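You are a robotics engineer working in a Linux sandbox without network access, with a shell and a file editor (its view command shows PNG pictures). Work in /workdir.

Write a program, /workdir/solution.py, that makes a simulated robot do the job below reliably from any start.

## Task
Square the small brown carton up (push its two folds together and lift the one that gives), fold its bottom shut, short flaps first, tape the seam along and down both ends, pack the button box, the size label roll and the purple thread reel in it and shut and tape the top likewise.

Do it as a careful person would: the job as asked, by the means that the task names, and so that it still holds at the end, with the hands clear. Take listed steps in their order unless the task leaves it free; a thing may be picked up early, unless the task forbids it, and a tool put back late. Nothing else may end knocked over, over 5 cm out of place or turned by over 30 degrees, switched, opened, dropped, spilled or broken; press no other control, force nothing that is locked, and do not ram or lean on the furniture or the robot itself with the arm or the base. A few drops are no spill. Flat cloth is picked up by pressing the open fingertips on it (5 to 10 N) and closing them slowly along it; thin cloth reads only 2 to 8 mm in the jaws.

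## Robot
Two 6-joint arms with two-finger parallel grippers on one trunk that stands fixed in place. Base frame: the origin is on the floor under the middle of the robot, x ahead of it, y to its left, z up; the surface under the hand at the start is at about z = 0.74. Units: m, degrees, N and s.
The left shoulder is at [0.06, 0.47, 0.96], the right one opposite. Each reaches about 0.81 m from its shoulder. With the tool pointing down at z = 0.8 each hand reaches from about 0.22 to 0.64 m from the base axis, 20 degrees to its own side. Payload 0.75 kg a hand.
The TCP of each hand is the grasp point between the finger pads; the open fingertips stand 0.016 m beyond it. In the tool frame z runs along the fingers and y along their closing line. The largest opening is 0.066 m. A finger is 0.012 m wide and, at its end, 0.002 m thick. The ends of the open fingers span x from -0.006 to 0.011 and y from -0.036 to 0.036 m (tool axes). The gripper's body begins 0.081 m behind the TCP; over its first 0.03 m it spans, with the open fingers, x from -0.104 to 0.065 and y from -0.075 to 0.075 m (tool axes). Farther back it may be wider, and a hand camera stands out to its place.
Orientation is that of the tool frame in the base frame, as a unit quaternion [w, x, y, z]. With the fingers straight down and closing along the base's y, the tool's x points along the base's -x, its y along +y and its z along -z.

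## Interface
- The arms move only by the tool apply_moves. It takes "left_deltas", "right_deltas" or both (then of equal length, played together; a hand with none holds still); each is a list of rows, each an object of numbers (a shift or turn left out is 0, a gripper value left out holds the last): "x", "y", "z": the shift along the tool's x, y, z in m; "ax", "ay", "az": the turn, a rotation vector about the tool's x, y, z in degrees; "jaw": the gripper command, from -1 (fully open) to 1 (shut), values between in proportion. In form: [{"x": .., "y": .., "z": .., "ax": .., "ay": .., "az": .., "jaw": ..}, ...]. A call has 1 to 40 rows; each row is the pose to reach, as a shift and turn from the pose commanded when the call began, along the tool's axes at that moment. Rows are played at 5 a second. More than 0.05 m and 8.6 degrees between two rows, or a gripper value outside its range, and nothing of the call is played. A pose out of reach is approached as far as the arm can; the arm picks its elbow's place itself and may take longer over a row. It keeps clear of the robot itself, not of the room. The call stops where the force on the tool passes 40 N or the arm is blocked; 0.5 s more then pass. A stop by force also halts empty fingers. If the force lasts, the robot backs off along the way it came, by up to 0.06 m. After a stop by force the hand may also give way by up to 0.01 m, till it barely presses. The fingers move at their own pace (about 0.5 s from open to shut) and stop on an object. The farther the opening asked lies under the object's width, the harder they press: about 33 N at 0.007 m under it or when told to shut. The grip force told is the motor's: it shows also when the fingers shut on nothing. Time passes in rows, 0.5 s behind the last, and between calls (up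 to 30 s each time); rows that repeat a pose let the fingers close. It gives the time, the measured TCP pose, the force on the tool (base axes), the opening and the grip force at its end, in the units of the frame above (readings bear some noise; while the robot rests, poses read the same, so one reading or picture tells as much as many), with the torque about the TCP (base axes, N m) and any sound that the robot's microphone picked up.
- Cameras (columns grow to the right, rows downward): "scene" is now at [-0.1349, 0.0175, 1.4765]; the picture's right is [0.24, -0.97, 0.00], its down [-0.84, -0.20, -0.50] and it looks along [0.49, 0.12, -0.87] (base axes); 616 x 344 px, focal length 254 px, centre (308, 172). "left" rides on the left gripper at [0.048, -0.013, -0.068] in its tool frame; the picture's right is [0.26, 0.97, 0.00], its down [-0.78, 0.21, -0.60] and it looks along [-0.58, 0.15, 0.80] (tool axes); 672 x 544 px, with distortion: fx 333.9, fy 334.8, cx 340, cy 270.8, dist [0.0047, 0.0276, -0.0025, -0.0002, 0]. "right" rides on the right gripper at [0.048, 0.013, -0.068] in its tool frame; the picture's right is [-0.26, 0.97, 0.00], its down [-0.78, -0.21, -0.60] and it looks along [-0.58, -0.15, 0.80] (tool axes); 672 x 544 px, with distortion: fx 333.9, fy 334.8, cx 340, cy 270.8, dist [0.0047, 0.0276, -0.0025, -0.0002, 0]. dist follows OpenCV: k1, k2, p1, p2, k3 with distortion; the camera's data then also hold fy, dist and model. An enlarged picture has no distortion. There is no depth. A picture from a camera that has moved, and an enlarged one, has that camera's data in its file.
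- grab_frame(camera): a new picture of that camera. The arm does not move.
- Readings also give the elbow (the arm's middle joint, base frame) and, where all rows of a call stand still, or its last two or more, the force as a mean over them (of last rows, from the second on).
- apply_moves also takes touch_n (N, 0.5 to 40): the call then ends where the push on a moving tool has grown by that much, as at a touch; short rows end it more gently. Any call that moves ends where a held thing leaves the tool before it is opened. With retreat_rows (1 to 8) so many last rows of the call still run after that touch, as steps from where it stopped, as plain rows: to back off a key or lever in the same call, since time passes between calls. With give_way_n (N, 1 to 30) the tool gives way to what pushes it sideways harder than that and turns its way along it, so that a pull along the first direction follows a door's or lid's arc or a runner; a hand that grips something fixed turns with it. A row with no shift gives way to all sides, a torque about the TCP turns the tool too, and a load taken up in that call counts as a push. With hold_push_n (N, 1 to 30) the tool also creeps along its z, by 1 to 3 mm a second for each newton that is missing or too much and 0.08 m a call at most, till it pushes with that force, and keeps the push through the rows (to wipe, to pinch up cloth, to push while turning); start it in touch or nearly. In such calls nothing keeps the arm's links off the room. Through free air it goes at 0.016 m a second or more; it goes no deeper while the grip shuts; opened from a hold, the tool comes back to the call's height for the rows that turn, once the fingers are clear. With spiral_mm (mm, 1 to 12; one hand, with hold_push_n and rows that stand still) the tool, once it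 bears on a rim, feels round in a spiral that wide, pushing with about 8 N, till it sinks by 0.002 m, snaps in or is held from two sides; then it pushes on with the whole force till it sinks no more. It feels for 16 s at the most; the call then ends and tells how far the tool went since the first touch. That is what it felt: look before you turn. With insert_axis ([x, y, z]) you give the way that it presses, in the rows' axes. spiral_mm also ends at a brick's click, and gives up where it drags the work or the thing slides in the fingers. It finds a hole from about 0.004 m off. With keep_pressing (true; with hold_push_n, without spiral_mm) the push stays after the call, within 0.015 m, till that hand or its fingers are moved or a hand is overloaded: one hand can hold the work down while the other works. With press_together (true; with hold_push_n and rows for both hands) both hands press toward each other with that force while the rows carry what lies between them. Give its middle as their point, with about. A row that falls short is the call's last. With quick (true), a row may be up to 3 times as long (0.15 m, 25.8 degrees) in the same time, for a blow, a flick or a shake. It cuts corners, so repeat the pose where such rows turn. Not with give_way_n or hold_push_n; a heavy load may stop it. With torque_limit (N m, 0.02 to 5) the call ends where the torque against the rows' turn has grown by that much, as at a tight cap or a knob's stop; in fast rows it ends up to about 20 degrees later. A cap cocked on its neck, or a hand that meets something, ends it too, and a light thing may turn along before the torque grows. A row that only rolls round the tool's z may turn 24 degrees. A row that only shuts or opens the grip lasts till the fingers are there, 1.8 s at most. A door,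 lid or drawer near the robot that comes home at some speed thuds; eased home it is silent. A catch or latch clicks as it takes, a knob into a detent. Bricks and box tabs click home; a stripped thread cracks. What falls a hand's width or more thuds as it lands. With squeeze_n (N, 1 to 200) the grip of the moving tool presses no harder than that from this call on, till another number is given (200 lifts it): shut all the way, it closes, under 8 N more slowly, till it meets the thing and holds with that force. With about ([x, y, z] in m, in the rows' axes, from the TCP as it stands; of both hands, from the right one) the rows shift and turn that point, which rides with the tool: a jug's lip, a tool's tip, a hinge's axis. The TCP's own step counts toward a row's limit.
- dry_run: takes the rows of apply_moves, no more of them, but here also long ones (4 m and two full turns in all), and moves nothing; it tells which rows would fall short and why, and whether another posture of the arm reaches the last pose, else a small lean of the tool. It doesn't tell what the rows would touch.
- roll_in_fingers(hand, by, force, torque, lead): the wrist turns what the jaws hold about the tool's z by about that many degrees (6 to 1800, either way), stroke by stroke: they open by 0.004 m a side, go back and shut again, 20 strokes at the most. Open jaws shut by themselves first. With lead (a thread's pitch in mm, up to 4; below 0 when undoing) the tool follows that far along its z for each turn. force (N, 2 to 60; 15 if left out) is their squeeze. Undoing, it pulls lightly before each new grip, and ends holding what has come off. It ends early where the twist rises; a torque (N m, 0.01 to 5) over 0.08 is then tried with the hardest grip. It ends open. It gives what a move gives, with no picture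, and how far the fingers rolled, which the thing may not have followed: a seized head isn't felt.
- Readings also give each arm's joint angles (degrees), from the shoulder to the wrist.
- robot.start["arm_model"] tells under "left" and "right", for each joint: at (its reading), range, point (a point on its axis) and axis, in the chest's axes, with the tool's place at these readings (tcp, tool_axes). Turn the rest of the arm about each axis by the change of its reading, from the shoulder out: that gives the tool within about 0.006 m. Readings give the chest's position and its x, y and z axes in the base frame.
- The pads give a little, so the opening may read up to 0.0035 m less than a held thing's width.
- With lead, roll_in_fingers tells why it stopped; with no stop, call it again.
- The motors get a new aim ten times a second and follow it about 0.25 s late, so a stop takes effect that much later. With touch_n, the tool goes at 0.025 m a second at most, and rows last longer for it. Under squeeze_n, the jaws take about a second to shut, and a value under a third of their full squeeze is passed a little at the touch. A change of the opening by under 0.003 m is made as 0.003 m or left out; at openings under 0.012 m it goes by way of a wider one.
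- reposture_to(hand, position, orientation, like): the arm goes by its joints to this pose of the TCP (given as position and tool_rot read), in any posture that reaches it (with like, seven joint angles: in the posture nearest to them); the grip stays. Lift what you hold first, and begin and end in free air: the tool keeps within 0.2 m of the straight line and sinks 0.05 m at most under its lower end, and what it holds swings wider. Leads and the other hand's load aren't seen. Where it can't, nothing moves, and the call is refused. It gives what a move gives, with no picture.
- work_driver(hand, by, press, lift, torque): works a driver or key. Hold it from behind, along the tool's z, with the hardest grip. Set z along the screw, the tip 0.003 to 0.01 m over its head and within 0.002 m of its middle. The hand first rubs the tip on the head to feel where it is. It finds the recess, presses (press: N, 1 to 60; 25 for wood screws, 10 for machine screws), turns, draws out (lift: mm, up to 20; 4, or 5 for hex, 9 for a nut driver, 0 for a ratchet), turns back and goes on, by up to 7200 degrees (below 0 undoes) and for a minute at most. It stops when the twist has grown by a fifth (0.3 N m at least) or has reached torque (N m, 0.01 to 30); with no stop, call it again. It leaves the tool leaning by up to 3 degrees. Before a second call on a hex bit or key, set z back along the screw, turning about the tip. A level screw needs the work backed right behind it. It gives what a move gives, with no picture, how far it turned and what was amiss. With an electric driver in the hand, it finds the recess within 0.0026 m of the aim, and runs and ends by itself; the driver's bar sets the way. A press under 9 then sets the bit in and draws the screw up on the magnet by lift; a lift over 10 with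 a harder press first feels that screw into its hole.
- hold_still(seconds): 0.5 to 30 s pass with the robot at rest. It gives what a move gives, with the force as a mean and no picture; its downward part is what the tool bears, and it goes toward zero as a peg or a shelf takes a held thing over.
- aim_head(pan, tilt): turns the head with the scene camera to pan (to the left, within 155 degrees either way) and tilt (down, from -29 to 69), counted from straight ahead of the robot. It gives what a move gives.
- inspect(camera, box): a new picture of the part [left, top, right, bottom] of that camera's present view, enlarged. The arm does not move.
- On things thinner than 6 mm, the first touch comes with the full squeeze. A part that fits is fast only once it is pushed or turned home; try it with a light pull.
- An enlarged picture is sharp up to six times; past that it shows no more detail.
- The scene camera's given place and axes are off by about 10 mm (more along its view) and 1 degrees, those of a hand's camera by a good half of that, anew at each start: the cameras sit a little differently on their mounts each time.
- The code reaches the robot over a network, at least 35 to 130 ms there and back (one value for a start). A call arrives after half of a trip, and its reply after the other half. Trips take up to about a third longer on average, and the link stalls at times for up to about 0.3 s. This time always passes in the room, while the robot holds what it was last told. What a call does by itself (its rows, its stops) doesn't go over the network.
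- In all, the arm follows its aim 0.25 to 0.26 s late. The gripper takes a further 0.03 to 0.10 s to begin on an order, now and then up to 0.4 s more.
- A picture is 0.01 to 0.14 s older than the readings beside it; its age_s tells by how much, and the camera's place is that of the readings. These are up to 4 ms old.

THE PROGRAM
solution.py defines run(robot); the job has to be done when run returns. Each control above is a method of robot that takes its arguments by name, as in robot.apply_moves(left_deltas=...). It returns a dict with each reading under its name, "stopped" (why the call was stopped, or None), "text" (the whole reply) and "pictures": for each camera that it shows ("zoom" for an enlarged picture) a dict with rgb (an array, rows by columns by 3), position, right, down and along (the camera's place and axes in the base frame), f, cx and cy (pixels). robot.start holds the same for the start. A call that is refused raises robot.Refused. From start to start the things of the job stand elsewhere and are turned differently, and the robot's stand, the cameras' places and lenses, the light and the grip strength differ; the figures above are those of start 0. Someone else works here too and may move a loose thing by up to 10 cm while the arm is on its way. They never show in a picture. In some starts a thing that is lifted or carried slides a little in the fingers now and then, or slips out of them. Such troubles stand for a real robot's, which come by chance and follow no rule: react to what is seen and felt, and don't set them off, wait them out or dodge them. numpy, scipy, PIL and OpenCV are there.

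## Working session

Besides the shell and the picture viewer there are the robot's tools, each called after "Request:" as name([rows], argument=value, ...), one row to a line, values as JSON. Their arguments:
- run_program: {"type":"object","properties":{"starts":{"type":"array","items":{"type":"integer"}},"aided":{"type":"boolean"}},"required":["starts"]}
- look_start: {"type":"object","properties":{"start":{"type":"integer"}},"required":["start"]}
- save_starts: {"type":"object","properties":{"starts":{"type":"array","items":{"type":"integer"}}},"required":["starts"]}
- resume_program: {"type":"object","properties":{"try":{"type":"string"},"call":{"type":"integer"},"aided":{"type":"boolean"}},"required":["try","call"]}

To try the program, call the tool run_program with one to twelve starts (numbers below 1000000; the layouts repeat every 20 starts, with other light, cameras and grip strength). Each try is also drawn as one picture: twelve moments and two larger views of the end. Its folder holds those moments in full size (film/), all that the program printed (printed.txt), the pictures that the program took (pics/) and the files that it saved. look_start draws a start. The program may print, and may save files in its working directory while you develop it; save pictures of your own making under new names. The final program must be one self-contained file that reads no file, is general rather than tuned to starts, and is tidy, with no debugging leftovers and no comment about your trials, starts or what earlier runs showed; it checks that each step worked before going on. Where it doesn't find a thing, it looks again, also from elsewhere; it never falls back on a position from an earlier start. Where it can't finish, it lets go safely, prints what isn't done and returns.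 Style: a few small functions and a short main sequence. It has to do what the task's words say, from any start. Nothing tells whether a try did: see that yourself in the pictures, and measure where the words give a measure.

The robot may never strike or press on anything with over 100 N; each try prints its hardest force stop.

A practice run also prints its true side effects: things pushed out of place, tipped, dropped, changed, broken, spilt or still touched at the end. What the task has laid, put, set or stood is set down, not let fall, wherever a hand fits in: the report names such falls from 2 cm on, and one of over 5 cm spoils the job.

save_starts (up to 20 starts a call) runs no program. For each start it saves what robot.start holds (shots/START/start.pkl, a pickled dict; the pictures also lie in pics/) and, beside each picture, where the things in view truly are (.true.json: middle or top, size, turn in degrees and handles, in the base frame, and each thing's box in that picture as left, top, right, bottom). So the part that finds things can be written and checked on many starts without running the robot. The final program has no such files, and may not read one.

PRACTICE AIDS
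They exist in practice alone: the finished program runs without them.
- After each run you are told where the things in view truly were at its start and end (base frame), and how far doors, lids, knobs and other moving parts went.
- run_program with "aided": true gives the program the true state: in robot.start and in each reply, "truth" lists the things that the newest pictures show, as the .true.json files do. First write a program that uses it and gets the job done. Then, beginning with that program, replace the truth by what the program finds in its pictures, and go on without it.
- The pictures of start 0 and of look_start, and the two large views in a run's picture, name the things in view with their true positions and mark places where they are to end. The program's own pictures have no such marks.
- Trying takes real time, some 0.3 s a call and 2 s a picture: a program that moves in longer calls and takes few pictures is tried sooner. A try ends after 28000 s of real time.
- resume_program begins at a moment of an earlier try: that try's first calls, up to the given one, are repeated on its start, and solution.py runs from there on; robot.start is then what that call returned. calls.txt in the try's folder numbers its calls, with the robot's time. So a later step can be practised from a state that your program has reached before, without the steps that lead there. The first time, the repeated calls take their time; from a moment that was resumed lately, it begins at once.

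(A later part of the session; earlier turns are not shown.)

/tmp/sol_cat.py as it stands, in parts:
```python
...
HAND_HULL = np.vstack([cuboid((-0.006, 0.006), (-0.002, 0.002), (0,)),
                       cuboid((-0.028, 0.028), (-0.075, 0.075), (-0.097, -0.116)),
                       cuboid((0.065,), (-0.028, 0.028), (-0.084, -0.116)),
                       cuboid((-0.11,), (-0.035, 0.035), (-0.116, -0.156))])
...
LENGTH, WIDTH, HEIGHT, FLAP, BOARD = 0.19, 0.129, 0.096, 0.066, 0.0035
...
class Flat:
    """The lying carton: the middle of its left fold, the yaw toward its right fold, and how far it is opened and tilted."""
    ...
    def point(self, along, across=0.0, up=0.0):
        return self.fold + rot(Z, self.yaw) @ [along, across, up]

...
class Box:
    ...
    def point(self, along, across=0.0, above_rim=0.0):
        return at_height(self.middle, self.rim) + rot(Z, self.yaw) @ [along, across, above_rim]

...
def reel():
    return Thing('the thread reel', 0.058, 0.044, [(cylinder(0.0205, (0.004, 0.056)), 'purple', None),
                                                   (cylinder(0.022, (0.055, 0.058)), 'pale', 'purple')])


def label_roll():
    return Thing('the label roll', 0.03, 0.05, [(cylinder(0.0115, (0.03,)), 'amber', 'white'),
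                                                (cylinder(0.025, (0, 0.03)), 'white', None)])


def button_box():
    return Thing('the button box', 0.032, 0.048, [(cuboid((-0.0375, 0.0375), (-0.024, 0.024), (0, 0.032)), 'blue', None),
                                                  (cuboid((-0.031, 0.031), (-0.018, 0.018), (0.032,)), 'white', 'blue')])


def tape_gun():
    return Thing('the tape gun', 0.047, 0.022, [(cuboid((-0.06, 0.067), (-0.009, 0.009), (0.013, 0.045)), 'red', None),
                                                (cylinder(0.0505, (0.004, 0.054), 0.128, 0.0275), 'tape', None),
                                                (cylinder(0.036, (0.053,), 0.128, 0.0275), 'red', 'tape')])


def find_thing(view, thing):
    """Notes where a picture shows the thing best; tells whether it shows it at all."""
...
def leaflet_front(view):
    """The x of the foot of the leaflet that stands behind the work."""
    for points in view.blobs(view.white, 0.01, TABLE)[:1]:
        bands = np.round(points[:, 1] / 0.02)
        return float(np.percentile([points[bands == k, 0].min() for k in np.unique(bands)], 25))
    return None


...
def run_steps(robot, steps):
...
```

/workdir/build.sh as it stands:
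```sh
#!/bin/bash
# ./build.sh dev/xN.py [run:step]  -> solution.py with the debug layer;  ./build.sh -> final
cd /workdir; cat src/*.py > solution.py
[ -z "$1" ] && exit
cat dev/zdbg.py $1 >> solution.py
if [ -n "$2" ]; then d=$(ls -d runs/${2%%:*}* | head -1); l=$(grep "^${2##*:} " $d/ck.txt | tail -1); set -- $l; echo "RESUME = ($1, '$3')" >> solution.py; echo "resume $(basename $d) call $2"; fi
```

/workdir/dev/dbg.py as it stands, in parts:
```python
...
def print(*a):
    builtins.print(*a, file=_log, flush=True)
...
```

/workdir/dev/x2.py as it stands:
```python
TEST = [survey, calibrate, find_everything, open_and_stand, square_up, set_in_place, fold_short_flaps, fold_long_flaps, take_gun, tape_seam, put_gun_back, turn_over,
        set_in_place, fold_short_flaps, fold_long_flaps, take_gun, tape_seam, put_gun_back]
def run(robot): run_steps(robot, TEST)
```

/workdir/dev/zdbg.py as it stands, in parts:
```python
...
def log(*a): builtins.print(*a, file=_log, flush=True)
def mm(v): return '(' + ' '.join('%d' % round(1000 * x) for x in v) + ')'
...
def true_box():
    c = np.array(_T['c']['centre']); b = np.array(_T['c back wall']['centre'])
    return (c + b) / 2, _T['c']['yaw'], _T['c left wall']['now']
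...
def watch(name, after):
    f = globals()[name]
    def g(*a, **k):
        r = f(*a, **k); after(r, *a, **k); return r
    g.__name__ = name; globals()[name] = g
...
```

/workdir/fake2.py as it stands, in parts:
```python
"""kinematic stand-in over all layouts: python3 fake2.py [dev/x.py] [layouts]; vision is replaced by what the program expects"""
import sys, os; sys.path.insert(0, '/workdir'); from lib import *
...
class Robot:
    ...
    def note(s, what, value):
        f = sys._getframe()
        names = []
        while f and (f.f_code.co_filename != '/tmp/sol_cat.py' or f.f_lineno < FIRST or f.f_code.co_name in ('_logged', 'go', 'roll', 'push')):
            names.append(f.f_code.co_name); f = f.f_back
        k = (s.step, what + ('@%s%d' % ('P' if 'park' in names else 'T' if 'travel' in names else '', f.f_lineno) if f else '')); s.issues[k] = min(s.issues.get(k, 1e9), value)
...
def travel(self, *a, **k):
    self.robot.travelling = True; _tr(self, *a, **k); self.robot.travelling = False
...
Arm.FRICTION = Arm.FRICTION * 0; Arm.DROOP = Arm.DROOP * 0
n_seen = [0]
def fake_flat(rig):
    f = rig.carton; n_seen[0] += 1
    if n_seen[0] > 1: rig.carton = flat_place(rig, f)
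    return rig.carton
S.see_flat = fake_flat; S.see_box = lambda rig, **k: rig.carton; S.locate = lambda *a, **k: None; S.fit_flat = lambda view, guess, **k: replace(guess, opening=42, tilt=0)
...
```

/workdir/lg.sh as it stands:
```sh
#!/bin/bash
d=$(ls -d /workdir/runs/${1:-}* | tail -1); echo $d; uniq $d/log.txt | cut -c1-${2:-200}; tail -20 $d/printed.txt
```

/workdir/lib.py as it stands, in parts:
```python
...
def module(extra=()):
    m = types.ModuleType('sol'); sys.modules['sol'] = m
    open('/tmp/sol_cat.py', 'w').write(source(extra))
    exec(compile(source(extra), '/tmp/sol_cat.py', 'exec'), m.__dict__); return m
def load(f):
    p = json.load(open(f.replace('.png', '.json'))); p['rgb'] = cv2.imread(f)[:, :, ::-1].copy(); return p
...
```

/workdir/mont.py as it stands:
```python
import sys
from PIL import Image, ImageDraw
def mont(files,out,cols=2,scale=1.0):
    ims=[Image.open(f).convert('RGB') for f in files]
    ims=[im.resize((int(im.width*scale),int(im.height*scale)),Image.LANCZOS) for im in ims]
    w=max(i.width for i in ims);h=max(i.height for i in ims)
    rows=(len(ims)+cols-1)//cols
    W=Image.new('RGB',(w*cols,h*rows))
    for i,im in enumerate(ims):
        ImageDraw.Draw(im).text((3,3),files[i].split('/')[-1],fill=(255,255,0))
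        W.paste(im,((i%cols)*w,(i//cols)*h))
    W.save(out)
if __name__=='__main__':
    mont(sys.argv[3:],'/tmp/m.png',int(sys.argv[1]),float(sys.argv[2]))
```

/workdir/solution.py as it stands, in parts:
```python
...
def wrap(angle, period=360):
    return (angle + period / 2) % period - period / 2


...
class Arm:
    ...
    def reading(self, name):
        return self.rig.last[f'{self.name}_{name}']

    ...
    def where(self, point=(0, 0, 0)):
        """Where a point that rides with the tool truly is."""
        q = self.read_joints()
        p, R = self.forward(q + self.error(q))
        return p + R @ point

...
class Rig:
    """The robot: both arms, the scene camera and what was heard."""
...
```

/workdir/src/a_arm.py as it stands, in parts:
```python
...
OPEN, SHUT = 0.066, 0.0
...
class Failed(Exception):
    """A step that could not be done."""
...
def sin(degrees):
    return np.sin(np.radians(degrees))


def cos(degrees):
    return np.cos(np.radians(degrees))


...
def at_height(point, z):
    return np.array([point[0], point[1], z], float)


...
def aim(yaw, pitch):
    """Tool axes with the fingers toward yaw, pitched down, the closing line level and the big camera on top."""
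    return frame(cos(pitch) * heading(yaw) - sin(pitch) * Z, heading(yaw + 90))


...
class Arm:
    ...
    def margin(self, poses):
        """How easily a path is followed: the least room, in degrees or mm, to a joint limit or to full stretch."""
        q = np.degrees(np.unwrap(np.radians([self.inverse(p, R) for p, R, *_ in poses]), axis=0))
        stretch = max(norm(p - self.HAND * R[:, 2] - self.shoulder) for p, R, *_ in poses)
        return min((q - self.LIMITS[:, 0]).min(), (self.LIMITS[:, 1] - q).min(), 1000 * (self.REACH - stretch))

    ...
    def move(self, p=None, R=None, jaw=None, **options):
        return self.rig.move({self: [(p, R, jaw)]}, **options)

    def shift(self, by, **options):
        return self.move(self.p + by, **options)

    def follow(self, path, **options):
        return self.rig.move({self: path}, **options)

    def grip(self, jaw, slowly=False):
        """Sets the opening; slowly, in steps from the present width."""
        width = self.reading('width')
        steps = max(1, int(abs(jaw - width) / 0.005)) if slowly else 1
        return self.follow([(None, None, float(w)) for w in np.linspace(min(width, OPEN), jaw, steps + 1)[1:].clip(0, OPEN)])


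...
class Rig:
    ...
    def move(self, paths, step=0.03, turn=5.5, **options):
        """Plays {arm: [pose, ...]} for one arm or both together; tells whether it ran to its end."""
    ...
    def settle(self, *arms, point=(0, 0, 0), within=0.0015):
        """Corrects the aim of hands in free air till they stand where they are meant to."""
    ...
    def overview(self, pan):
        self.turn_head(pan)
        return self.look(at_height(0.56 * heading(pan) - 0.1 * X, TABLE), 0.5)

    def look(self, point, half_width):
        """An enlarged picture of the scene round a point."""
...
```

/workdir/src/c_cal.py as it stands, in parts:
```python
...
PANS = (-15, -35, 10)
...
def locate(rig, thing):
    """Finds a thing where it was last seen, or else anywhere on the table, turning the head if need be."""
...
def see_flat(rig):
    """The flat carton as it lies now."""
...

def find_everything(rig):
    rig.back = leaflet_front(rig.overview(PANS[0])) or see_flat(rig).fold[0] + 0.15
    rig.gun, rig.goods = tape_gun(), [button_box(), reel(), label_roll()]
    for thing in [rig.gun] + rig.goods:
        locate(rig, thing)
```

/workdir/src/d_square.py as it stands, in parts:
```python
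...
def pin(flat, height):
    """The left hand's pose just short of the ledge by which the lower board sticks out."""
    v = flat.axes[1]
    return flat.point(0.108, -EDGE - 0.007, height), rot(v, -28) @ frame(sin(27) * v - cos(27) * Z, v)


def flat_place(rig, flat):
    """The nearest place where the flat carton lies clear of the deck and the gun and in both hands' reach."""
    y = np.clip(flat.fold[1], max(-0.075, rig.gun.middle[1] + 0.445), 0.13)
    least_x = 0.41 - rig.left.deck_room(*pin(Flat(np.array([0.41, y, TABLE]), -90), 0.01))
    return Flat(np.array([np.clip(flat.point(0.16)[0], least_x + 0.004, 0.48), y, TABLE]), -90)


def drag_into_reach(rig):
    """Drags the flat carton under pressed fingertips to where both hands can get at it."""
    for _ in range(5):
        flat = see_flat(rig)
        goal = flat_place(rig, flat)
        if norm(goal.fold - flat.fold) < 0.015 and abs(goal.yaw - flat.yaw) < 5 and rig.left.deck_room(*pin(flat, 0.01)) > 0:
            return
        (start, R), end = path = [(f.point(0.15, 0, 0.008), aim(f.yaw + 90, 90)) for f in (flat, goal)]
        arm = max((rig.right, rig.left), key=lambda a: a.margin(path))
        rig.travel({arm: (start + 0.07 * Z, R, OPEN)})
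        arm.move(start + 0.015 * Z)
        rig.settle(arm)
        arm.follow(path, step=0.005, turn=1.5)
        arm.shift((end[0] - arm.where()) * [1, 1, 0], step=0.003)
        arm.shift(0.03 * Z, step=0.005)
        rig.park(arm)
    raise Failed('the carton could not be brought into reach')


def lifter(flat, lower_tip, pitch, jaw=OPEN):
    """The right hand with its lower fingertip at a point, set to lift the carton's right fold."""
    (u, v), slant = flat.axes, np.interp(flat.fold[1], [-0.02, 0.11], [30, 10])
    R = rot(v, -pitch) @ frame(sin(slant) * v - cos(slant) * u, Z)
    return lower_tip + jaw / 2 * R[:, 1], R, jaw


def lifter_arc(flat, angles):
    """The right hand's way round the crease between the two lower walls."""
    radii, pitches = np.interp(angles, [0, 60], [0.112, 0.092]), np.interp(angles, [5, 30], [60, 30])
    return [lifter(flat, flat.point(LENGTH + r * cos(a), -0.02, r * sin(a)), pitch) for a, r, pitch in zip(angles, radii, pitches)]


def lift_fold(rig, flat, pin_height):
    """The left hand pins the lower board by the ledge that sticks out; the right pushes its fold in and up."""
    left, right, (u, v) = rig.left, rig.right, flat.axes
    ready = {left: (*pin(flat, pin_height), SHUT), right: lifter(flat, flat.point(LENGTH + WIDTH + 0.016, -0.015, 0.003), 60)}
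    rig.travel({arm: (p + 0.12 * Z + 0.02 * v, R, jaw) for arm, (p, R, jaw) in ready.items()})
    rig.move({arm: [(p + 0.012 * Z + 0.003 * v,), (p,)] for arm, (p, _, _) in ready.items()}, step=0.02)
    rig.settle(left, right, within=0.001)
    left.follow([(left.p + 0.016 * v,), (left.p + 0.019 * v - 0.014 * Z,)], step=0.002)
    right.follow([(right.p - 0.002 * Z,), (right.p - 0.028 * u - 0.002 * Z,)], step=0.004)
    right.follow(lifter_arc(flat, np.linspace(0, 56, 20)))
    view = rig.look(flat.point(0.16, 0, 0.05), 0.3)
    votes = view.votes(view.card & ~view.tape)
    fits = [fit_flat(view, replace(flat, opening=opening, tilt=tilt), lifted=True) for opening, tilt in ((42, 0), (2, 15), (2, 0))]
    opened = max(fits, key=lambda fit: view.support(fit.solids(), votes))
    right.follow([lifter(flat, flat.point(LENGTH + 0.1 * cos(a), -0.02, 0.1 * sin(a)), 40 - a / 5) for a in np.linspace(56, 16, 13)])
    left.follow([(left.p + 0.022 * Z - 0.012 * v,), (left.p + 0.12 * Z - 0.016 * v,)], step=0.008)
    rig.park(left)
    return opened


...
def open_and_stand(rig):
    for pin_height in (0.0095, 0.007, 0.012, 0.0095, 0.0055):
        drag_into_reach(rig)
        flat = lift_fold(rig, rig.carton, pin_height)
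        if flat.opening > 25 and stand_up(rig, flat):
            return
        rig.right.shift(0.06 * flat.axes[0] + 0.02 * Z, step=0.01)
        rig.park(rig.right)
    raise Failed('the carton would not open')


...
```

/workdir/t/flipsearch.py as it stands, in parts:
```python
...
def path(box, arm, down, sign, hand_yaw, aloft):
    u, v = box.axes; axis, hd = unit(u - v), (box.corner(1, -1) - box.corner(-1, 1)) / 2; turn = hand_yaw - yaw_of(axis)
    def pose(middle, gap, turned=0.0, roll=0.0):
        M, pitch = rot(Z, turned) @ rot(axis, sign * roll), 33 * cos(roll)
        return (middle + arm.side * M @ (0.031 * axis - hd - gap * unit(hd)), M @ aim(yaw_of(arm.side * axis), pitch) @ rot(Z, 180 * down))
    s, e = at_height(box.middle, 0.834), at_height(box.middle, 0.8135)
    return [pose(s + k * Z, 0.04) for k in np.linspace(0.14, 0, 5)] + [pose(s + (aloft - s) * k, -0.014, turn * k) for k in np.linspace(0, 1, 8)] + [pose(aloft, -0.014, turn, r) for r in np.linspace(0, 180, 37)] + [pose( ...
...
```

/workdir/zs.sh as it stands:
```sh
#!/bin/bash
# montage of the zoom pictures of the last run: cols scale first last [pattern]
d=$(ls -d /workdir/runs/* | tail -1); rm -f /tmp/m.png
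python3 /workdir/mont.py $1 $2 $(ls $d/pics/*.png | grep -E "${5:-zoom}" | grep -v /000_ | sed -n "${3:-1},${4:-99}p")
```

```bash
cd /workdir; cat >> dev/zdbg.py <<'E'
import sys
_tf = open('trace.txt', 'w')
def truth_line():
    c = _T.get('c')
    if not c: return ''
    s = '%s y%.0f t%.0f z%s ' % (mm(c['centre']), c['yaw'], c['tilt'], mm(c['foot_top_z']))
    return s + ' '.join('%s=%.0f' % (''.join(w[0] if w not in ('back', 'bottom') else w[:2] for w in k.split()[1:]), v['now']) for k, v in sorted(_T.items()) if 'now' in v and k.startswith('c ') and abs(v['now']) > 2 and 'back wall' not in k and 'right wall' not in k)
_call2 = Rig.call
def _traced(self, name, **kw):
    r = _call2(self, name, **kw)
    f = sys._getframe(1); names = []
    while f and f.f_code.co_name != 'run_steps':
        if f.f_code.co_name not in ('g', '<lambda>', '<genexpr>', '<listcomp>', 'move', 'follow', 'shift'): names.append('%s%d' % (f.f_code.co_name[:9], f.f_lineno) if len(names) else f.f_code.co_name[:9] + str(f.f_lineno))
        f = f.f_back
    s = '#%d t%.0f %s' % (self.n, self.last['clock'], '<'.join(names[:2]))
    for a in (self.left, self.right):
        if a.name + '_deltas' in kw: s += ' |%s %s e%s F%s w%.0f' % (a.name[0].upper(), mm(a.where()), mm(a.where() - a.p), mm(np.array(a.reading('ft_force')) / 1000), 1000 * a.reading('width'))
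    t = truth_line()
    if t != getattr(_traced, 'old', ''): s += ' || ' + t; _traced.old = t
    if r.get('heard'): s += ' HEARD ' + str(r['heard'])
    if r.get('stopped'): s += ' STOP ' + str(r['stopped'])[:50]
    builtins.print(s, file=_tf, flush=True)
    return r
Rig.call = _traced
def _box(r, *a, **k):
    if 'c back wall' in _T:
        c, yaw, ang = true_box()
        log('    box #%d' % G[0].n, mm(r.middle[:2]), 'yaw %.1f angle %.1f flaps %s' % (r.yaw, r.angle, np.round(r.long_flaps)), 'err', mm((r.middle - c)[:2]), '%.1f' % wrap(r.yaw - yaw, 180), 'true angle', ang)
watch('see_box', _box)
watch('lift_fold', lambda r, *a: log('    opened %.0f tilt %.0f' % (r.opening, r.tilt)))
E
cat > tr.sh <<'E'
#!/bin/bash
# trace of a run: first last [run] [width]
d=$(ls -d /workdir/runs/${3:-}* | tail -1); awk -v a=$1 -v b=$2 '{n=substr($1,2)+0} n>=a && n<=b' $d/trace.txt | cut -c1-${4:-220}
E
chmod +x tr.sh; ./build.sh dev/x2.py; python3 -c "import ast;ast.parse(open('solution.py').read())"
```

```text
(no output)
```

Request:
run_program(starts=[6], aided=true)

```text
start 6: the program ran to its end; ended at 487 s after 251 calls; force stops 7, the hardest at 45 N; side effects: none; picture: runs/051_start6/film.png
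truly, at the start (base frame, m): small brown carton middle [0.477, -0.115, 0.742], turned -90.0 degrees; button box middle [0.369, 0.05, 0.756], turned -152.0 degrees; small brown carton inside top [0.435, -0.115, 0.808], turned -90.0 degrees; size label roll middle [0.498, 0.131, 0.755], turned 73.0 degrees; purple thread reel middle [0.507, 0.04, 0.769], turned -40.0 degrees; small brown carton left bottom flap middle [0.4, -0.085, 0.748], turned to 0.0 degrees (shut 90.0, open 0.0); small brown carton front bottom flap middle [0.396, -0.115, 0.742], turned to 0.0 degrees (shut 90.0, open 0.0); small brown carton back bottom flap middle [0.396, -0.245, 0.75], turned to 0.0 degrees (shut 90.0, open 0.0); green thumb knob middle [0.449, 0.21, 0.757], turned -90.0 degrees; small brown carton left wall middle [0.477, -0.085, 0.748], turned to 2.0 degrees (shut 90.0, open 0.0); blue thumb knob middle [0.501, 0.21, 0.757], turned -90.0 degrees; tension spring middle [0.449, 0.26, 0.757], turned -90.0 degrees; small brown carton back wall middle [0.477, -0.245, 0.75], turned to 178.0 degrees (shut 90.0, open 0.0); tension spring middle [0.501, 0.26, 0.757], turned -90.0 degrees; yellow thumb knob middle [0.553, 0.21, 0.757], turned -90.0 degrees; spring peg board middle [0.527, 0.235, 0.747], turned -90.0 degrees
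truly, at the end (base frame, m): small brown carton middle [0.502, -0.06, 0.742], turned -103.0 degrees; button box middle [0.363, 0.065, 0.756], turned -144.0 degrees; small brown carton inside top [0.461, -0.051, 0.808], turned -103.0 degrees; size label roll middle [0.498, 0.131, 0.755], turned 73.0 degrees; purple thread reel middle [0.511, 0.066, 0.769], turned -33.0 degrees; tension spring middle [0.449, 0.26, 0.757], turned -90.0 degrees; eyelet bar middle [0.462, 0.44, 0.75], turned -88.0 degrees; green thumb knob middle [0.449, 0.21, 0.757], turned -90.0 degrees; tension spring middle [0.501, 0.26, 0.757], turned -90.0 degrees; blue thumb knob middle [0.501, 0.21, 0.757], turned -90.0 degrees; red tape gun middle [0.526, -0.456, 0.769], turned 10.0 degrees; spring peg board middle [0.527, 0.235, 0.747], turned -90.0 degrees; tension spring middle [0.553, 0.26, 0.757], turned -90.0 degrees; yellow t-shirt middle [0.536, -0.707, 0.763], its own corners (two of the hem, then the upper outer ends) [[0.447, -0.727, 0.742], [0.517, -0.786, 0.755], [0.591, -0.795, 0.751], [0.501, -0.606, 0.741]], the middle of its top edge [0.643, -0.74, 0.754], 24% lying open
truly, parts that move: small brown carton left bottom flap turns from 90 (shut) to 0 (open) degrees: 0 at the start, -0.5 to 1.2 on the way, -0.5 at the end; small brown carton front bottom flap turns from 90 (shut) to 0 (open) degrees: 0 at the start, -0.7 to 0.6 on the way, 0.6 at the end; small brown carton back bottom flap turns from 90 (shut) to 0 (open) degrees: 0 at the start, 0 to 1 on the way, 0.6 at the end; small brown carton left wall turns from 90 (shut) to 0 (open) degrees: 2 at the start, 2 to 3.9 on the way, 2 at the end; small brown carton back wall turns from 90 (shut) to 0 (open) degrees: 178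 at the start, 176.1 to 178 on the way, 178 at the end; small brown carton left top flap turns from 90 (shut) to 0 (open) degrees: 0 at the start, 0 to 0.1 on the way, 0.1 at the end; small brown carton right bottom flap turns from 90 (shut) to 0 (open) degrees: -0 at the start, -0.5 to -0 on the way, -0.1 at the end; small brown carton back top flap turns from 90 (shut) to 0 (open) degrees: 0 at the start, 0 to 0.3 on the way, 0.3 at the end
```

```bash
cd /workdir; ./lg.sh; ./tr.sh 40 100 "" 190; ./zs.sh 4 0.6 12 27
```

```text
/workdir/runs/051_start6
== 0 survey #0 t=0
     true (477 -115 742) yaw -90.0 tilt 0 z [0.74, 0.743];baw=178.0 lw=2.0
== 1 calibrate #8 t=11
    cal 7 7 (0 -5 19) [ 0.  -0.5  0.4] L [-0.   0.1 -0.2 -1.3  0.9  0. ] R [ 0.4 -0.1  0.9 -1.6 -1.7  0. ]
     true (477 -115 742) yaw -90.0 tilt 0 z [0.74, 0.743];baw=178.0 lw=2.0
== 2 find_everything #26 t=44
    the tape gun (440 -488) 10 err (3 1)
    the button box (372 51) 27 err (3 1)
    the thread reel (509 41) 15 err (2 1)
    the label roll (502 133) -43 err (4 2)
     true (477 -115 742) yaw -90.0 tilt 0 z [0.74, 0.743];baw=178.0 lw=2.0
== 3 open_and_stand #53 t=58
    flat (477 -114) yaw -90.2 err (0 1) -0.2
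  #63 STOP stopped in row 8 (right hand): the force on the tool passed its limit at 40 N (the readings are from after the stop); th
    opened 2 tilt 0
    flat (490 -93) yaw -96.2 err (0 1) -0.2
    flat (485 -94) yaw -95.0 err (1 1) 0.0
  #95 STOP stopped in row 6 (right hand): the force on the tool passed its limit at 45 N (the readings are from after the stop); th
    opened 2 tilt -0
    flat (499 -74) yaw -99.5 err (0 0) -0.5
    flat (483 -75) yaw -96.1 err (1 1) -0.1
    flat (478 -77) yaw -95.2 err (0 1) -0.2
    flat (473 -79) yaw -94.3 err (0 1) -0.3
  #150 STOP stopped in row 8 (right hand): the force on the tool passed its limit at 41 N (the readings are from after the stop); th
    opened 4 tilt 16
    flat (472 -130) yaw -93.0 err (0 1) -0.0
  #167 STOP stopped in row 1 (right hand): the force on the tool passed its limit at 40 N (the readings are from after the stop); th
  #169 STOP stopped in row 8 (right hand): the force on the tool passed its limit at 40 N (the readings are from after the stop); th
    opened 1 tilt 0
    flat (504 -65) yaw -103.7 err (0 0) -0.7
    flat (484 -68) yaw -98.4 err (1 1) -0.4
    flat (476 -71) yaw -96.9 err (0 1) 0.1
    flat (469 -74) yaw -95.5 err (0 0) -0.5
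    flat (465 -75) yaw -94.8 err (0 0) 0.2
  #238 STOP stopped in row 14 (left hand): the force on the tool passed its limit at 40 N (the readings are from after the stop); th
  #239 STOP stopped in row 7 (right hand): the force on the tool passed its limit at 44 N (the readings are from after the stop); th
    opened 5 tilt -2
Traceback (most recent call last):
  File "solution.py", line 1178, in run_steps
    step(rig); tr()
    ~~~~^^^^^
  File "solution.py", line 848, in open_and_stand
    raise Failed('the carton would not open')
<run_path>.Failed: the carton would not open

     true (502 -60 742) yaw -103.0 tilt 0 z [0.74, 0.743];babof=0.6 baw=178.0 fbof=0.6 lw=2.0
#40 t52 turn_head317<locate713
#41 t52 turn_head318<locate713
#42 t54 turn_head317<overview323
#43 t54 turn_head318<overview323
#44 t54 look332<overview324
#45 t54 look332<locate712
#46 t55 turn_head317<locate713
#47 t55 turn_head318<locate713
#48 t56 turn_head317<overview323
#49 t56 turn_head318<overview323
#50 t56 look332<overview324
#51 t56 look332<locate712
#52 t58 turn_head317<locate713
#53 t58 turn_head318<locate713
#54 t58 look332<see_flat720
#55 t65 travel301<lift_fold803 |L (381 -111 866) e(-2 5 -13) F(-5 13 1) w0 |R (478 -330 880) e(-3 -1 -6) F(0 -1 4) w66
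#56 t66 travel301<lift_fold803 |L (374 -122 856) e(-2 5 -14) F(-4 14 1) w0 |R (477 -327 873) e(-4 -1 -6) F(-2 -2 1) w66
#57 t68 lift_fold804<open_and_843 |L (358 -121 746) e(2 6 -3) F(-3 9 13) w0 |R (459 -328 759) e(-3 -2 -1) F(-2 -2 12) w66
#58 t68 settle289<lift_fold805 |L (358 -123 746) e(2 3 -3) F(-5 17 10) w0 |R (459 -328 759) e(-3 -2 -1) F(-17 -6 16) w66
#59 t69 settle289<lift_fold805 |L (358 -125 746) e(2 1 -3) F(-4 16 7) w0 |R (459 -328 758) e(-2 -2 -1) F(-22 -8 20) w65
#60 t70 settle289<lift_fold805 |L (348 -131 748) e(-8 -4 -2) F(-2 6 -1) w0 |R (459 -328 758) e(-2 -2 -1) F(-23 -9 22) w65
#61 t71 settle289<lift_fold805 |L (348 -130 747) e(-8 -4 -3) F(0 -6 -4) w0 |R (465 -319 760) e(4 6 0) F(-5 -1 4) w66
#62 t75 lift_fold806<open_and_843 |L (372 -133 746) e(-3 -6 11) F(-9 17 15) w0 || (486 -115 742) y-92 t0 z(740 743) 
#63 t77 lift_fold807<open_and_843 |R (470 -318 758) e(9 -21 1) F(1 1 0) w66 STOP stopped in row 8 (right hand): the force on the to
#64 t82 lift_fold808<open_and_843 |R (457 -247 849) e(0 -2 4) F(-1 -2 -7) w66 || (490 -94 742) y-96 t0 z(740 743) 
#65 t82 look332<lift_fold809
#66 t85 lift_fold813<open_and_843 |R (457 -285 796) e(1 0 2) F(-4 0 5) w66
#67 t90 lift_fold814<open_and_843 |L (353 -131 864) e(-6 -5 9) F(1 1 -6) w0
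#68 t91 park306<lift_fold815 |L (352 -132 1005) e(-7 -5 11) F(-6 16 -5) w0
#69 t96 travel301<park307 |L (266 360 1067) e(-4 0 7) F(3 -3 4) w0
#70 t98 open_and_846 |R (449 -343 817) e(-1 2 3) F(5 1 -7) w66
#71 t100 park306<open_and_847 |R (448 -347 957) e(-2 -2 3) F(0 2 -5) w66
#72 t104 travel301<park307 |R (266 -541 1061) e(-4 -1 1) F(0 1 -4) w66
#73 t105 park311<open_and_847
#74 t105 look332<see_flat720
#75 t111 travel301<drag_into776 |R (487 -170 825) e(-4 -2 -9) F(-9 -8 1) w66
#76 t112 travel301<drag_into776 |R (480 -150 810) e(-4 -2 -8) F(-11 -8 1) w66
#77 t113 drag_into777<open_and_842 |R (479 -150 756) e(-5 -2 -7) F(2 0 3) w66
#78 t114 settle289<drag_into778 |R (483 -151 758) e(-1 -3 -5) F(-6 -4 2) w66
#79 t115 settle289<drag_into778 |R (485 -150 762) e(1 -2 -1) F(-8 -7 0) w66
#80 t116 settle289<drag_into778 |R (484 -147 764) e(0 1 1) F(-8 -8 1) w66
#81 t116 settle289<drag_into778 |R (483 -147 763) e(0 1 0) F(9 7 -2) w66
#82 t119 drag_into779<open_and_842 |R (482 -148 751) e(2 1 3) F(11 8 -2) w66 || (487 -94 742) y-95 t0 z(740 743) 
#83 t119 drag_into780<open_and_842 |R (481 -149 751) e(3 0 3) F(12 8 -2) w66 || (485 -94 742) y-95 t0 z(740 743) 
#84 t121 drag_into781<open_and_842 |R (477 -150 776) e(0 0 -2) F(2 1 -4) w66 || (484 -95 742) y-95 t0 z(740 743) 
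#85 t123 park306<drag_into782 |R (480 -148 917) e(2 2 -1) F(2 1 -4) w66
#86 t129 travel301<park307 |R (267 -538 1059) e(-3 2 -1) F(4 -1 4) w66
#87 t129 look332<see_flat720
#88 t136 travel301<lift_fold803 |L (375 -99 871) e(-8 -1 4) F(-5 12 2) w0 |R (468 -306 874) e(-4 -1 -6) F(0 -1 3) w66
#89 t138 lift_fold804<open_and_843 |L (359 -97 753) e(-4 -1 6) F(1 -1 3) w0 |R (448 -306 759) e(-3 -3 -1) F(-4 -2 14) w66
#90 t138 settle289<lift_fold805 |L (360 -98 748) e(-3 -2 1) F(-3 7 4) w0 |R (449 -307 758) e(-2 -3 -1) F(-17 -8 17) w65
#91 t139 settle289<lift_fold805 |L (362 -98 748) e(-1 -1 1) F(-2 5 4) w0 |R (450 -306 758) e(-2 -2 -2) F(-19 -8 21) w66
#92 t140 settle289<lift_fold805 |L (364 -97 748) e(1 0 1) F(0 1 2) w0 |R (455 -298 762) e(3 5 2) F(-5 -2 5) w66
#93 t141 settle289<lift_fold805 |L (364 -96 747) e(1 1 0) F(3 -5 2) w0 |R (451 -302 759) e(-1 2 0) F(3 1 4) w66
#94 t145 lift_fold806<open_and_843 |L (377 -105 746) e(-5 -7 13) F(-9 16 17) w0 || (493 -96 742) y-98 t0 z(740 744) 
#95 t146 lift_fold807<open_and_843 |R (452 -302 758) e(-2 -27 1) F(-2 1 3) w66 || (494 -96 742) y-98 t0 z(740 743)  STOP stopped in row 6 (right hand): the force on the to
#96 t151 lift_fold808<open_and_843 |R (453 -224 848) e(0 -1 2) F(-1 -2 -6) w66 || (499 -74 742) y-99 t0 z(740 743) 
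#97 t151 look332<lift_fold809
#98 t155 lift_fold813<open_and_843 |R (450 -264 797) e(0 -1 3) F(-5 -1 5) w66
#99 t159 lift_fold814<open_and_843 |L (358 -99 864) e(-8 -2 11) F(-1 -1 -6) w0
#100 t161 park306<lift_fold815 |L (355 -99 1004) e(-11 -2 11) F(1 -1 -4) w0
```

View /tmp/m.png

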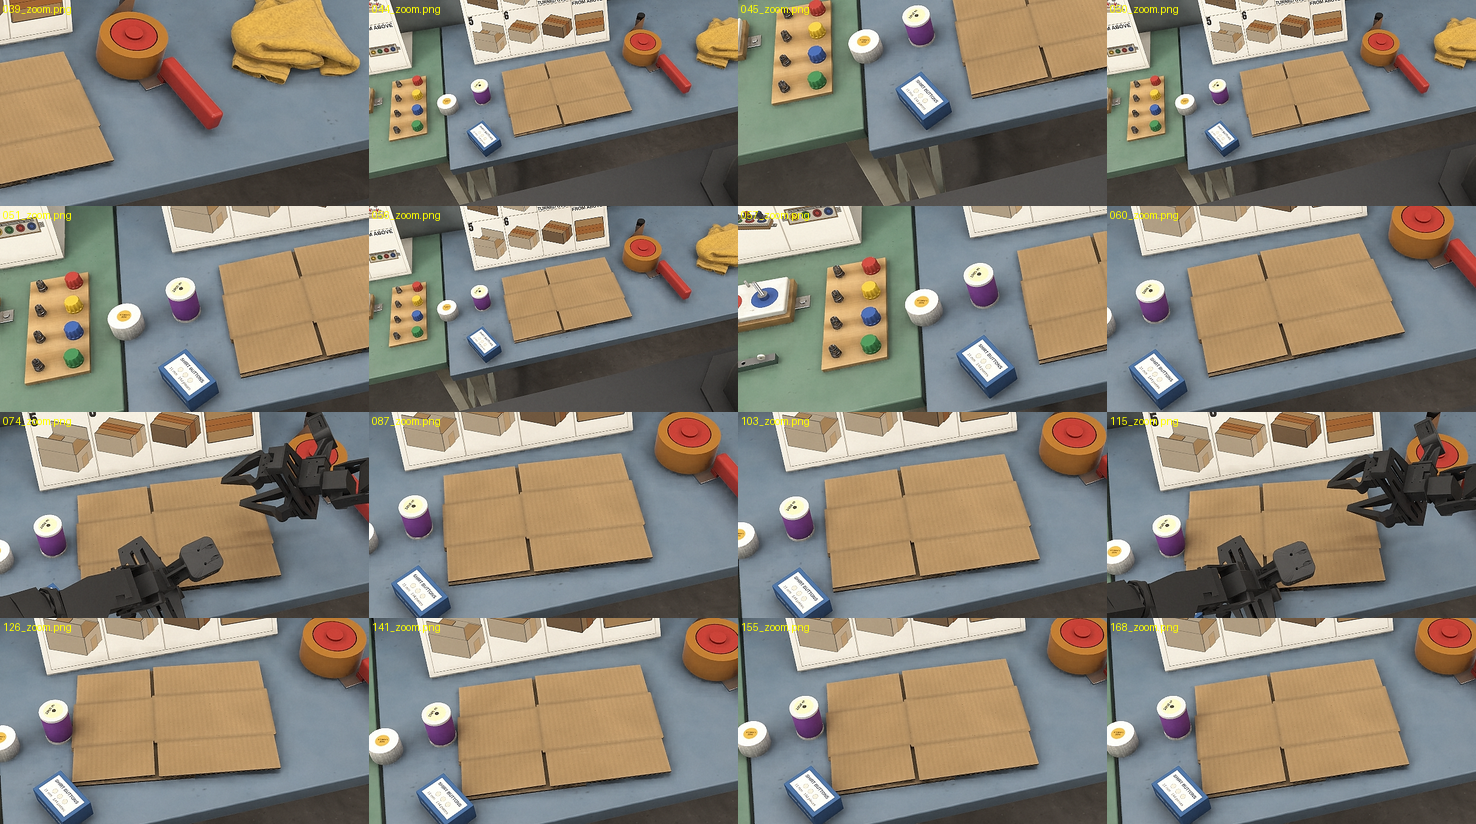

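```bash
cd /workdir; cat dev/e12.py | head -60; grep -n "def touch\|def settle\|def down" -A14 dev/base.py dev/dbg.py | head -70; head -30 runs/024*/log.txt | cut -c1-200
```

```text
def run(robot):
    g = Rig(robot)
    g.call('aim_head', pan=-20, tilt=50)
    c = np.array([0.477, -0.115, 0.74]); u = rot(Z, -90) @ X; v = np.cross(Z, u)
    RL = rot(v, -20) @ lean(v, 38, v)
    def hand(tip, e, gap=0.066):
        R = rot(v, -e) @ frame(-cd(30)*u + sd(30)*v, Z)
        return tcp(tip, R) + gap/2*R[:, 1], R
    tl = tcp(c + 0.010*u - 0.114*v, RL); tr, RR = hand(c + 0.240*u + 0.0*v, 60)
    b = branch(g.R, [(tr, RR), hand(c + 0.2*u + 0.1*Z, 30), hand(c + 0.2*u + 0.2*Z, 0)])
    jgo(g, g.R, tr + 0.1*Z, RR, b); g.jump(g.L, tl + 0.1*Z, RL)
    g.play({g.L: [(tl + 0.03*Z - 0.020*v, RL, 1)], g.R: [(tr + 0.025*Z, RR, -1)]})
    for a in (g.L, g.R):
        r = g.move(a, a.p - 0.04*Z, step=0.003, touch_n=12)
    show(g, 'touch', q=True); print(tr)
    z0 = g.L.pos[2]
    goal = np.array([*(tl - 0.012*v)[:2], z0 + 0.010])
    settle(g, g.L, goal)
    g.move(g.L, g.L.p + 0.020*v - 0.006*Z, step=0.003)
    g.move(g.L, g.L.p + 0.004*v - 0.016*Z, step=0.003); show(g, 'pinned', arms='l')
    snap(g, c, 0.25)
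    g.move(g.R, g.R.p - 0.030*u + 0.001*Z, step=0.004); show(g, 'in'); t = carton(g.last)
    c, u, v = cpose(g)
    hinge = c + 0.095*u
    def at(a):
        return hand(hinge + np.interp(a, [0, 60], [0.112, 0.100])*(cd(a)*u + sd(a)*Z), np.interp(a, [5, 30], [60, 30]))
    for a0, a1 in ((0, 25), (25, 60)):
        g.play({g.R: [at(a) for a in np.linspace(a0, a1, 2 + abs(a1 - a0)//3)]}); show(g, 'arc %d' % a1, arms='r'); snap(g, c + 0.06*u + 0.05*Z, 0.25)
    g.play({g.R: [hand(hinge + 0.1*(cd(a)*u + sd(a)*Z), 30) for a in np.linspace(60, 16, 14)]}); show(g, 'down', arms='r'); snap(g, c + 0.06*u + 0.05*Z, 0.25)
    g.move(g.L, g.L.pos + 0.010*Z - 0.01*v, step=0.005); g.move(g.L, g.L.p + 0.1*Z - 0.03*v); g.move(g.L, g.L.p + 0.1*Z - 0.2*u, jaw=-1); carton(g.last)
    c, u, v = cpose(g); fold = c - 0.095*u
    g.play({g.R: [hand(fold + 0.288*(cd(a)*u + sd(a)*Z), 28) for a in np.linspace(6, 26, 10)]}); show(g, 'plank', arms='r'); snap(g, c + 0.06*u + 0.05*Z, 0.25)
    tip = fold + 0.288*(cd(26)*u + sd(26)*Z)
    g.play({g.R: [(*hand(tip, 28, w), 1 - w/0.033) for w in np.linspace(0.06, 0.0, 8)]}); show(g, 'pinch', arms='r'); snap(g, c + 0.06*u + 0.05*Z, 0.25)
    p, R = hand(c + 0.2*u + 0.2*Z, 0, 0)
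    g.move(g.R, p, R, step=0.015, turn=4); show(g, 'level', arms='r', q=True); snap(g, c + 0.06*u + 0.15*Z, 0.3)
    R = rot(u, -90) @ R
    g.move(g.R, p, R, turn=6); show(g, 'rolled', arms='r', q=True); snap(g, c + 0.06*u + 0.15*Z, 0.3)
    p = tcp(c + 0.2*u + 0.114*Z, R)
    g.move(g.R, p, R, step=0.01); show(g, 'stood', arms='r', q=True); snap(g, c + 0.06*u + 0.15*Z, 0.3)
dev/dbg.py:65:def settle(g, a, goal, n=2, **kw):
dev/dbg.py-66-    g.move(a, goal, **kw)
dev/dbg.py-67-    for k in range(n): g.move(a, a.p + goal - a.pos)
dev/dbg.py-68-def cpose(g):
dev/dbg.py-69-    t = truth(g.last)['c']; c = np.array(t['centre']); u = rot(Z, t['yaw']) @ X
dev/dbg.py-70-    c[2] = 0.74
dev/dbg.py-71-    return c, u, np.cross(Z, u)
dev/dbg.py-72-def go(g, arm, p, R, branch=None):
dev/dbg.py-73-    K = Kin(1 if arm.name == 'left' else -1)
dev/dbg.py-74-    sols = [s[0] for s in K.solve(p, R)]
dev/dbg.py-75-    if not sols: print('NO IK', p); return g.jump(arm, p, R)
dev/dbg.py-76-    q = max(sols, key=K.margin) if branch is None else sols[0 if branch > 0 else 1]
dev/dbg.py-77-    return g.jump(arm, p, R, like=[q[0], q[1], 0, q[2], q[3], q[4], q[5]])
dev/dbg.py-78-def gunlog(g):
dev/dbg.py-79-    t = truth(g.last, True)
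branches [41. 28.]
#6 touch |L 333 -113 757 e 0 -1 1 F 0 -4 0 w0 q 74 62 57 -48 45 21 |R 471 -332 776 e 0 0 0 F -3 -1 2 w65 q 9 28 128 123 24 -100
[ 0.469      -0.33334936  0.7685    ]
#11 pinned |L 364 -128 758 e -4 -8 18 F -7 14 11 w0
     carton [0.488, -0.121, 0.742] yaw -91.0 tilt 0 z [0.74, 0.744];baw=178.0 lw=2.0
#14 in |L 366 -127 759 e -2 -8 18 F -6 10 12 w0 |R 477 -320 777 e 6 -19 1 F -4 -8 5 w66 r 0 0 -3
     carton [0.489, -0.118, 0.742] yaw -91.0 tilt 0 z [0.74, 0.743];baw=177.8 lw=2.2
#15 arc 25 |R 484 -306 822 e 6 -5 2 F 2 0 1 w66
     carton [0.493, -0.109, 0.746] yaw -87.0 tilt 3 z [0.742, 0.75];baw=157.8 fbof=0.8 lw=22.2
#17 arc 60 |R 480 -268 852 e 2 -10 -10 F 0 -5 -8 w66
     carton [0.492, -0.106, 0.768] yaw -85.0 tilt 13 z [0.755, 0.78];baw=142.0 lw=38.0
#19 down |R 476 -301 805 e -2 4 2 F -4 0 6 w66
     carton [0.495, -0.106, 0.742] yaw -85.0 tilt 0 z [0.74, 0.744];baw=163.4 lw=16.6
     carton [0.49, -0.1, 0.742] yaw -85.0 tilt 0 z [0.74, 0.744];baw=164.6 lw=15.4
#24 plank |R 497 -262 895 e 1 -1 -7 F 6 -1 -8 w66
     carton [0.498, -0.078, 0.77] yaw -81.0 tilt 17 z [0.74, 0.8];baw=164.6 lw=15.4
#26 pinch |R 499 -273 878 e 1 3 5 F -1 1 4 w7
     carton [0.498, -0.07, 0.779] yaw -81.0 tilt 23 z [0.74, 0.819];baw=178.0 lw=2.0
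#28 level |R 500 -311 939 e -1 3 -1 F -6 0 4 w7 q -4 29 119 108 78 -60
     carton [0.498, -0.084, 0.921] yaw -82.0 tilt 2 z [0.915, 0.927];baw=178.0 lw=2.0
#30 rolled |R 501 -316 940 e 0 -2 0 F -9 0 0 w7 q -2 29 92 61 80 60
     carton [0.474, -0.094, 0.906] yaw -85.0 tilt 90 z [0.855, 0.957];baw=178.0 lw=2.0 rw=2.0
#32 stood |R 518 -310 892 e 9 3 30 F -6 -3 24 w8 r 3 -1 -1 q -2 37 90 65 78 52
     carton [0.493, -0.09, 0.854] yaw -86.0 tilt 93 z [0.806, 0.902];batf=5.0 baw=178.0 ftf=-1.0 lw=2.0 rtf=-4.2 rw=2.0
```

```bash
cd /workdir; python3 - <<'E'
s=open('src/a_arm.py').read()
s=s.replace('''    def grip(self, jaw, slowly=False):''','''    def feel(self, depth=0.035):
        """Lowers the hand till it touches, and gives the height that it has there."""
        if self.shift(-depth * Z, step=0.003, touch_n=12):
            raise Failed('nothing was felt under the hand')
        return self.p[2]

    def grip(self, jaw, slowly=False):''')
open('src/a_arm.py','w').write(s)
s=open('src/d_square.py').read()
s=s.replace("rig.gun.middle[1] + 0.445), 0.13)","rig.gun.middle[1] + 0.468), 0.15)")
a=s.index("        (start, R), end = path = ["); b=s.index("        arm.shift(0.03 * Z, step=0.005)")
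s=s[:a]+'''        (start, R), (end, turned) = path = [(f.point(0.15, 0, 0.025), aim(f.yaw + 90, 90)) for f in (flat, goal)]
        arm = max((rig.right, rig.left), key=lambda a: a.margin(path))
        rig.travel({arm: (start + 0.055 * Z, R, OPEN)})
        arm.move(start)
        rig.settle(arm)
        pressed = arm.feel() - 0.004
        arm.follow([(at_height(start, pressed),), (at_height(end, pressed), turned)], step=0.005, turn=1.5)
        arm.shift((end - arm.where()) * [1, 1, 0], step=0.003)
'''+s[b:]
a=s.index("def lifter_arc"); b=s.index("    view = rig.look(flat.point(0.16, 0, 0.05), 0.3)")
s=s[:a]+'''def lifter_arc(flat, angles):
    """The right hand's way round the crease between the two lower walls."""
    radii, pitches = np.interp(angles, [0, 60], [0.11, 0.094]), np.interp(angles, [15, 40], [38, 30])
    return [lifter(flat, flat.point(LENGTH + r * cos(a), -0.02, r * sin(a)), pitch) for a, r, pitch in zip(angles, radii, pitches)]


def lift_fold(rig, flat, pin_height):
    """The left hand pins the lower board by the ledge that sticks out; the right pushes its fold in and up."""
    left, right, (u, v) = rig.left, rig.right, flat.axes
    (ledge, R), beside = pin(flat, 0.02), lifter(flat, flat.point(LENGTH + WIDTH + 0.012, -0.02, 0.02), 38)
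    ready = {left: (ledge - 0.006 * v, R, SHUT), right: beside}
    rig.travel({arm: (p + 0.1 * Z + 0.02 * v, R, jaw) for arm, (p, R, jaw) in ready.items()})
    rig.move({arm: [pose] for arm, pose in ready.items()}, step=0.02)
    rig.settle(left, right)
    floor = replace(flat, fold=flat.fold + (right.feel() - beside[0][2] + 0.02) * Z)
    left.move(at_height(ledge, left.feel() + pin_height), R, step=0.003)
    rig.settle(left, within=0.001)
    left.shift(0.015 * v, step=0.002)
    left.shift(0.004 * v - 0.015 * Z, step=0.002)
    right.follow(lifter_arc(floor, [0]), step=0.004)
    right.follow(lifter_arc(floor, np.linspace(0, 56, 20)))
'''+s[b:]
s=s.replace("    right.follow([lifter(flat, flat.point(LENGTH + 0.1 * cos(a), -0.02, 0.1 * sin(a)), 40 - a / 5) for a in np.linspace(56, 16, 13)])","    right.follow(lifter_arc(floor, np.linspace(56, 16, 13)))")
s=s.replace("(0.0095, 0.007, 0.012, 0.0095, 0.0055)","(0.0075, 0.0055, 0.0095, 0.0075, 0.0045)")
open('src/d_square.py','w').write(s)
s=open('src/c_cal.py').read()
a=s.index("def find_everything")
s=s[:a]+'''def find_everything(rig):
    view = rig.overview(PANS[0])
    rig.back = leaflet_front(view) or see_flat(rig).fold[0] + 0.15
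    rig.gun, rig.goods = tape_gun(), [button_box(), reel(), label_roll()]
    for thing in [rig.gun] + rig.goods:
        find_thing(view, thing)
        locate(rig, thing)
'''
open('src/c_cal.py','w').write(s)
s=open('fake2.py').read()
s=s.replace("n_seen = [0]\n","n_seen = [0]\ndef _feel(self, depth=0):\n    self.shift(-0.0145 * Z); return self.p[2]\nArm.feel = _feel\n",1)
open('fake2.py','w').write(s)
E
sed -i 's/^TEST = .*/TEST = [survey, calibrate, find_everything, open_and_stand, square_up, set_in_place, fold_short_flaps, fold_long_flaps, take_gun, tape_seam, put_gun_back, turn_over,/' dev/x2.py
cat > dev/x3.py <<'E'
TEST = [survey, calibrate, find_everything, open_and_stand, square_up, set_in_place]
def run(robot): run_steps(robot, TEST)
E
python3 fake2.py dev/x3.py; ./build.sh dev/x3.py 051:3
```

```text
t=182
park                 L reach          -4 lay 13 @1225 | lays 13 lines 1225
3open_and_stand      L deck           -2 lay 18 @1225 | lays 0,1,2,3,4,5,8,9,10,12,13,14,15,16,18 lines 1225
3open_and_stand      R gun            -5 lay 7 @1225 | lays 0,1,2,3,4,7,9,10,11,15,16,17,19 lines 1225
3open_and_stand      L button box     -1 lay 1 @1225 | lays 1 lines 1225
3open_and_stand      R reach         -29 lay 11 @1225 | lays 7,11,19 lines 1225
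3open_and_stand      R q2             -0 lay 11 @1225 | lays 11,19 lines 1225
3open_and_stand      L q2              2 lay 13 @1225 | lays 12,13 lines 1225
3open_and_stand      L reach         -14 lay 12 @1225 | lays 12,13 lines 1225
resume 051_start6 call 53
```

```bash
cd /workdir; sed -i "s/in ('_logged', 'go', 'roll', 'push')/in ('_logged', '_traced', 'go', 'roll', 'push')/" fake2.py; python3 fake2.py dev/x3.py; grep -n "" /tmp/sol_cat.py | sed -n '765,830p' | cut -c1-110 | grep -E "travel|move|shift|follow|feel"
```

```text
t=182
park                 L reach          -4 lay 13 @L reach | lays 13 lines L reach
3open_and_stand      L deck           -2 lay 18 @820 | lays 0,1,2,3,4,5,8,9,10,12,13,14,15,16,18 lines 817,820
3open_and_stand      R gun            -5 lay 7 @819 | lays 0,1,2,3,4,7,9,10,11,15,16,17,19 lines 817,819,824,840
3open_and_stand      L button box     -1 lay 1 @823 | lays 1 lines 822,823,831
3open_and_stand      R reach          -6 lay 11 @793 | lays 11,19 lines 791,792,793
3open_and_stand      R q2             -0 lay 11 @792 | lays 11,19 lines 791,792,793
3open_and_stand      L q2              2 lay 13 @823 | lays 12,13 lines 823
787:        rig.travel({arm: (start + 0.055 * Z, R, OPEN)})
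788:        arm.move(start)
790:        pressed = arm.feel() - 0.004
791:        arm.follow([(at_height(start, pressed),), (at_height(end, pressed), turned)], step=0.005, turn=1.5
792:        arm.shift((end - arm.where()) * [1, 1, 0], step=0.003)
793:        arm.shift(0.03 * Z, step=0.005)
816:    rig.travel({arm: (p + 0.1 * Z + 0.02 * v, R, jaw) for arm, (p, R, jaw) in ready.items()})
817:    rig.move({arm: [pose] for arm, pose in ready.items()}, step=0.02)
819:    floor = replace(flat, fold=flat.fold + (right.feel() - beside[0][2] + 0.02) * Z)
820:    left.move(at_height(ledge, left.feel() + pin_height), R, step=0.003)
822:    left.shift(0.015 * v, step=0.002)
823:    left.shift(0.004 * v - 0.015 * Z, step=0.002)
824:    right.follow(lifter_arc(floor, [0]), step=0.004)
825:    right.follow(lifter_arc(floor, np.linspace(0, 56, 20)))
830:    right.follow(lifter_arc(floor, np.linspace(56, 16, 13)))
```

```bash
cd /workdir; cat > t/lf.py <<'E'
import sys; sys.path.insert(0,'/workdir'); from lib import *
S=module(); globals().update({k:v for k,v in vars(S).items() if not k.startswith('__')})
for y in (-0.03,0.12):
  for pitch in (38,45):
    f=Flat(np.array([0,y,0.]),-90); p,R,_=lifter(f,f.point(.319+.012,-.02,0.004),pitch)
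    P=p+HAND_HULL@R.T-f.point(.319); print(y,pitch); print((1000*P[P[:,2]<0.075][4:]).round().astype(int).tolist())
E
python3 t/lf.py; python3 - <<'E'
import glob,re,json
for f in sorted(glob.glob('/workdir/shots/*/pics/*.true.json')):
    for t in json.load(open(f))['things']:
        if 'gun' in t['name']: print(f.split('/')[3], t['handles'], t['yaw'])
E
```

```text
-0.03 38
[[-44, -115, 31], [-54, -128, 41], [-93, -93, 14], [-102, -106, 24], [-118, -41, 33], [-134, -62, 50]]
-0.03 45
[[-44, -111, 44], [-54, -123, 55], [-93, -91, 24], [-102, -103, 35], [-118, -37, 36], [-134, -57, 56]]
0.12 38
[[-9, -117, 33], [-13, -132, 44], [-64, -109, 27], [-68, -124, 38], [-99, -65, 52], [-104, -90, 71]]
0.12 45
[[-9, -113, 45], [-13, -126, 59], [-64, -106, 38], [-68, -119, 52], [-99, -59, 58]]
0 [[0.395, -0.444, 0.769]] -6.0
0 [[0.395, -0.444, 0.769]] -6.0
0 [[0.395, -0.444, 0.769]] -6.0
12 [[0.371, -0.583, 0.769]] 5.0
12 [[0.371, -0.583, 0.769]] 5.0
12 [[0.371, -0.583, 0.769]] 5.0
18 [[0.37, -0.472, 0.769]] 15.0
18 [[0.37, -0.472, 0.769]] 15.0
18 [[0.37, -0.472, 0.769]] 15.0
```

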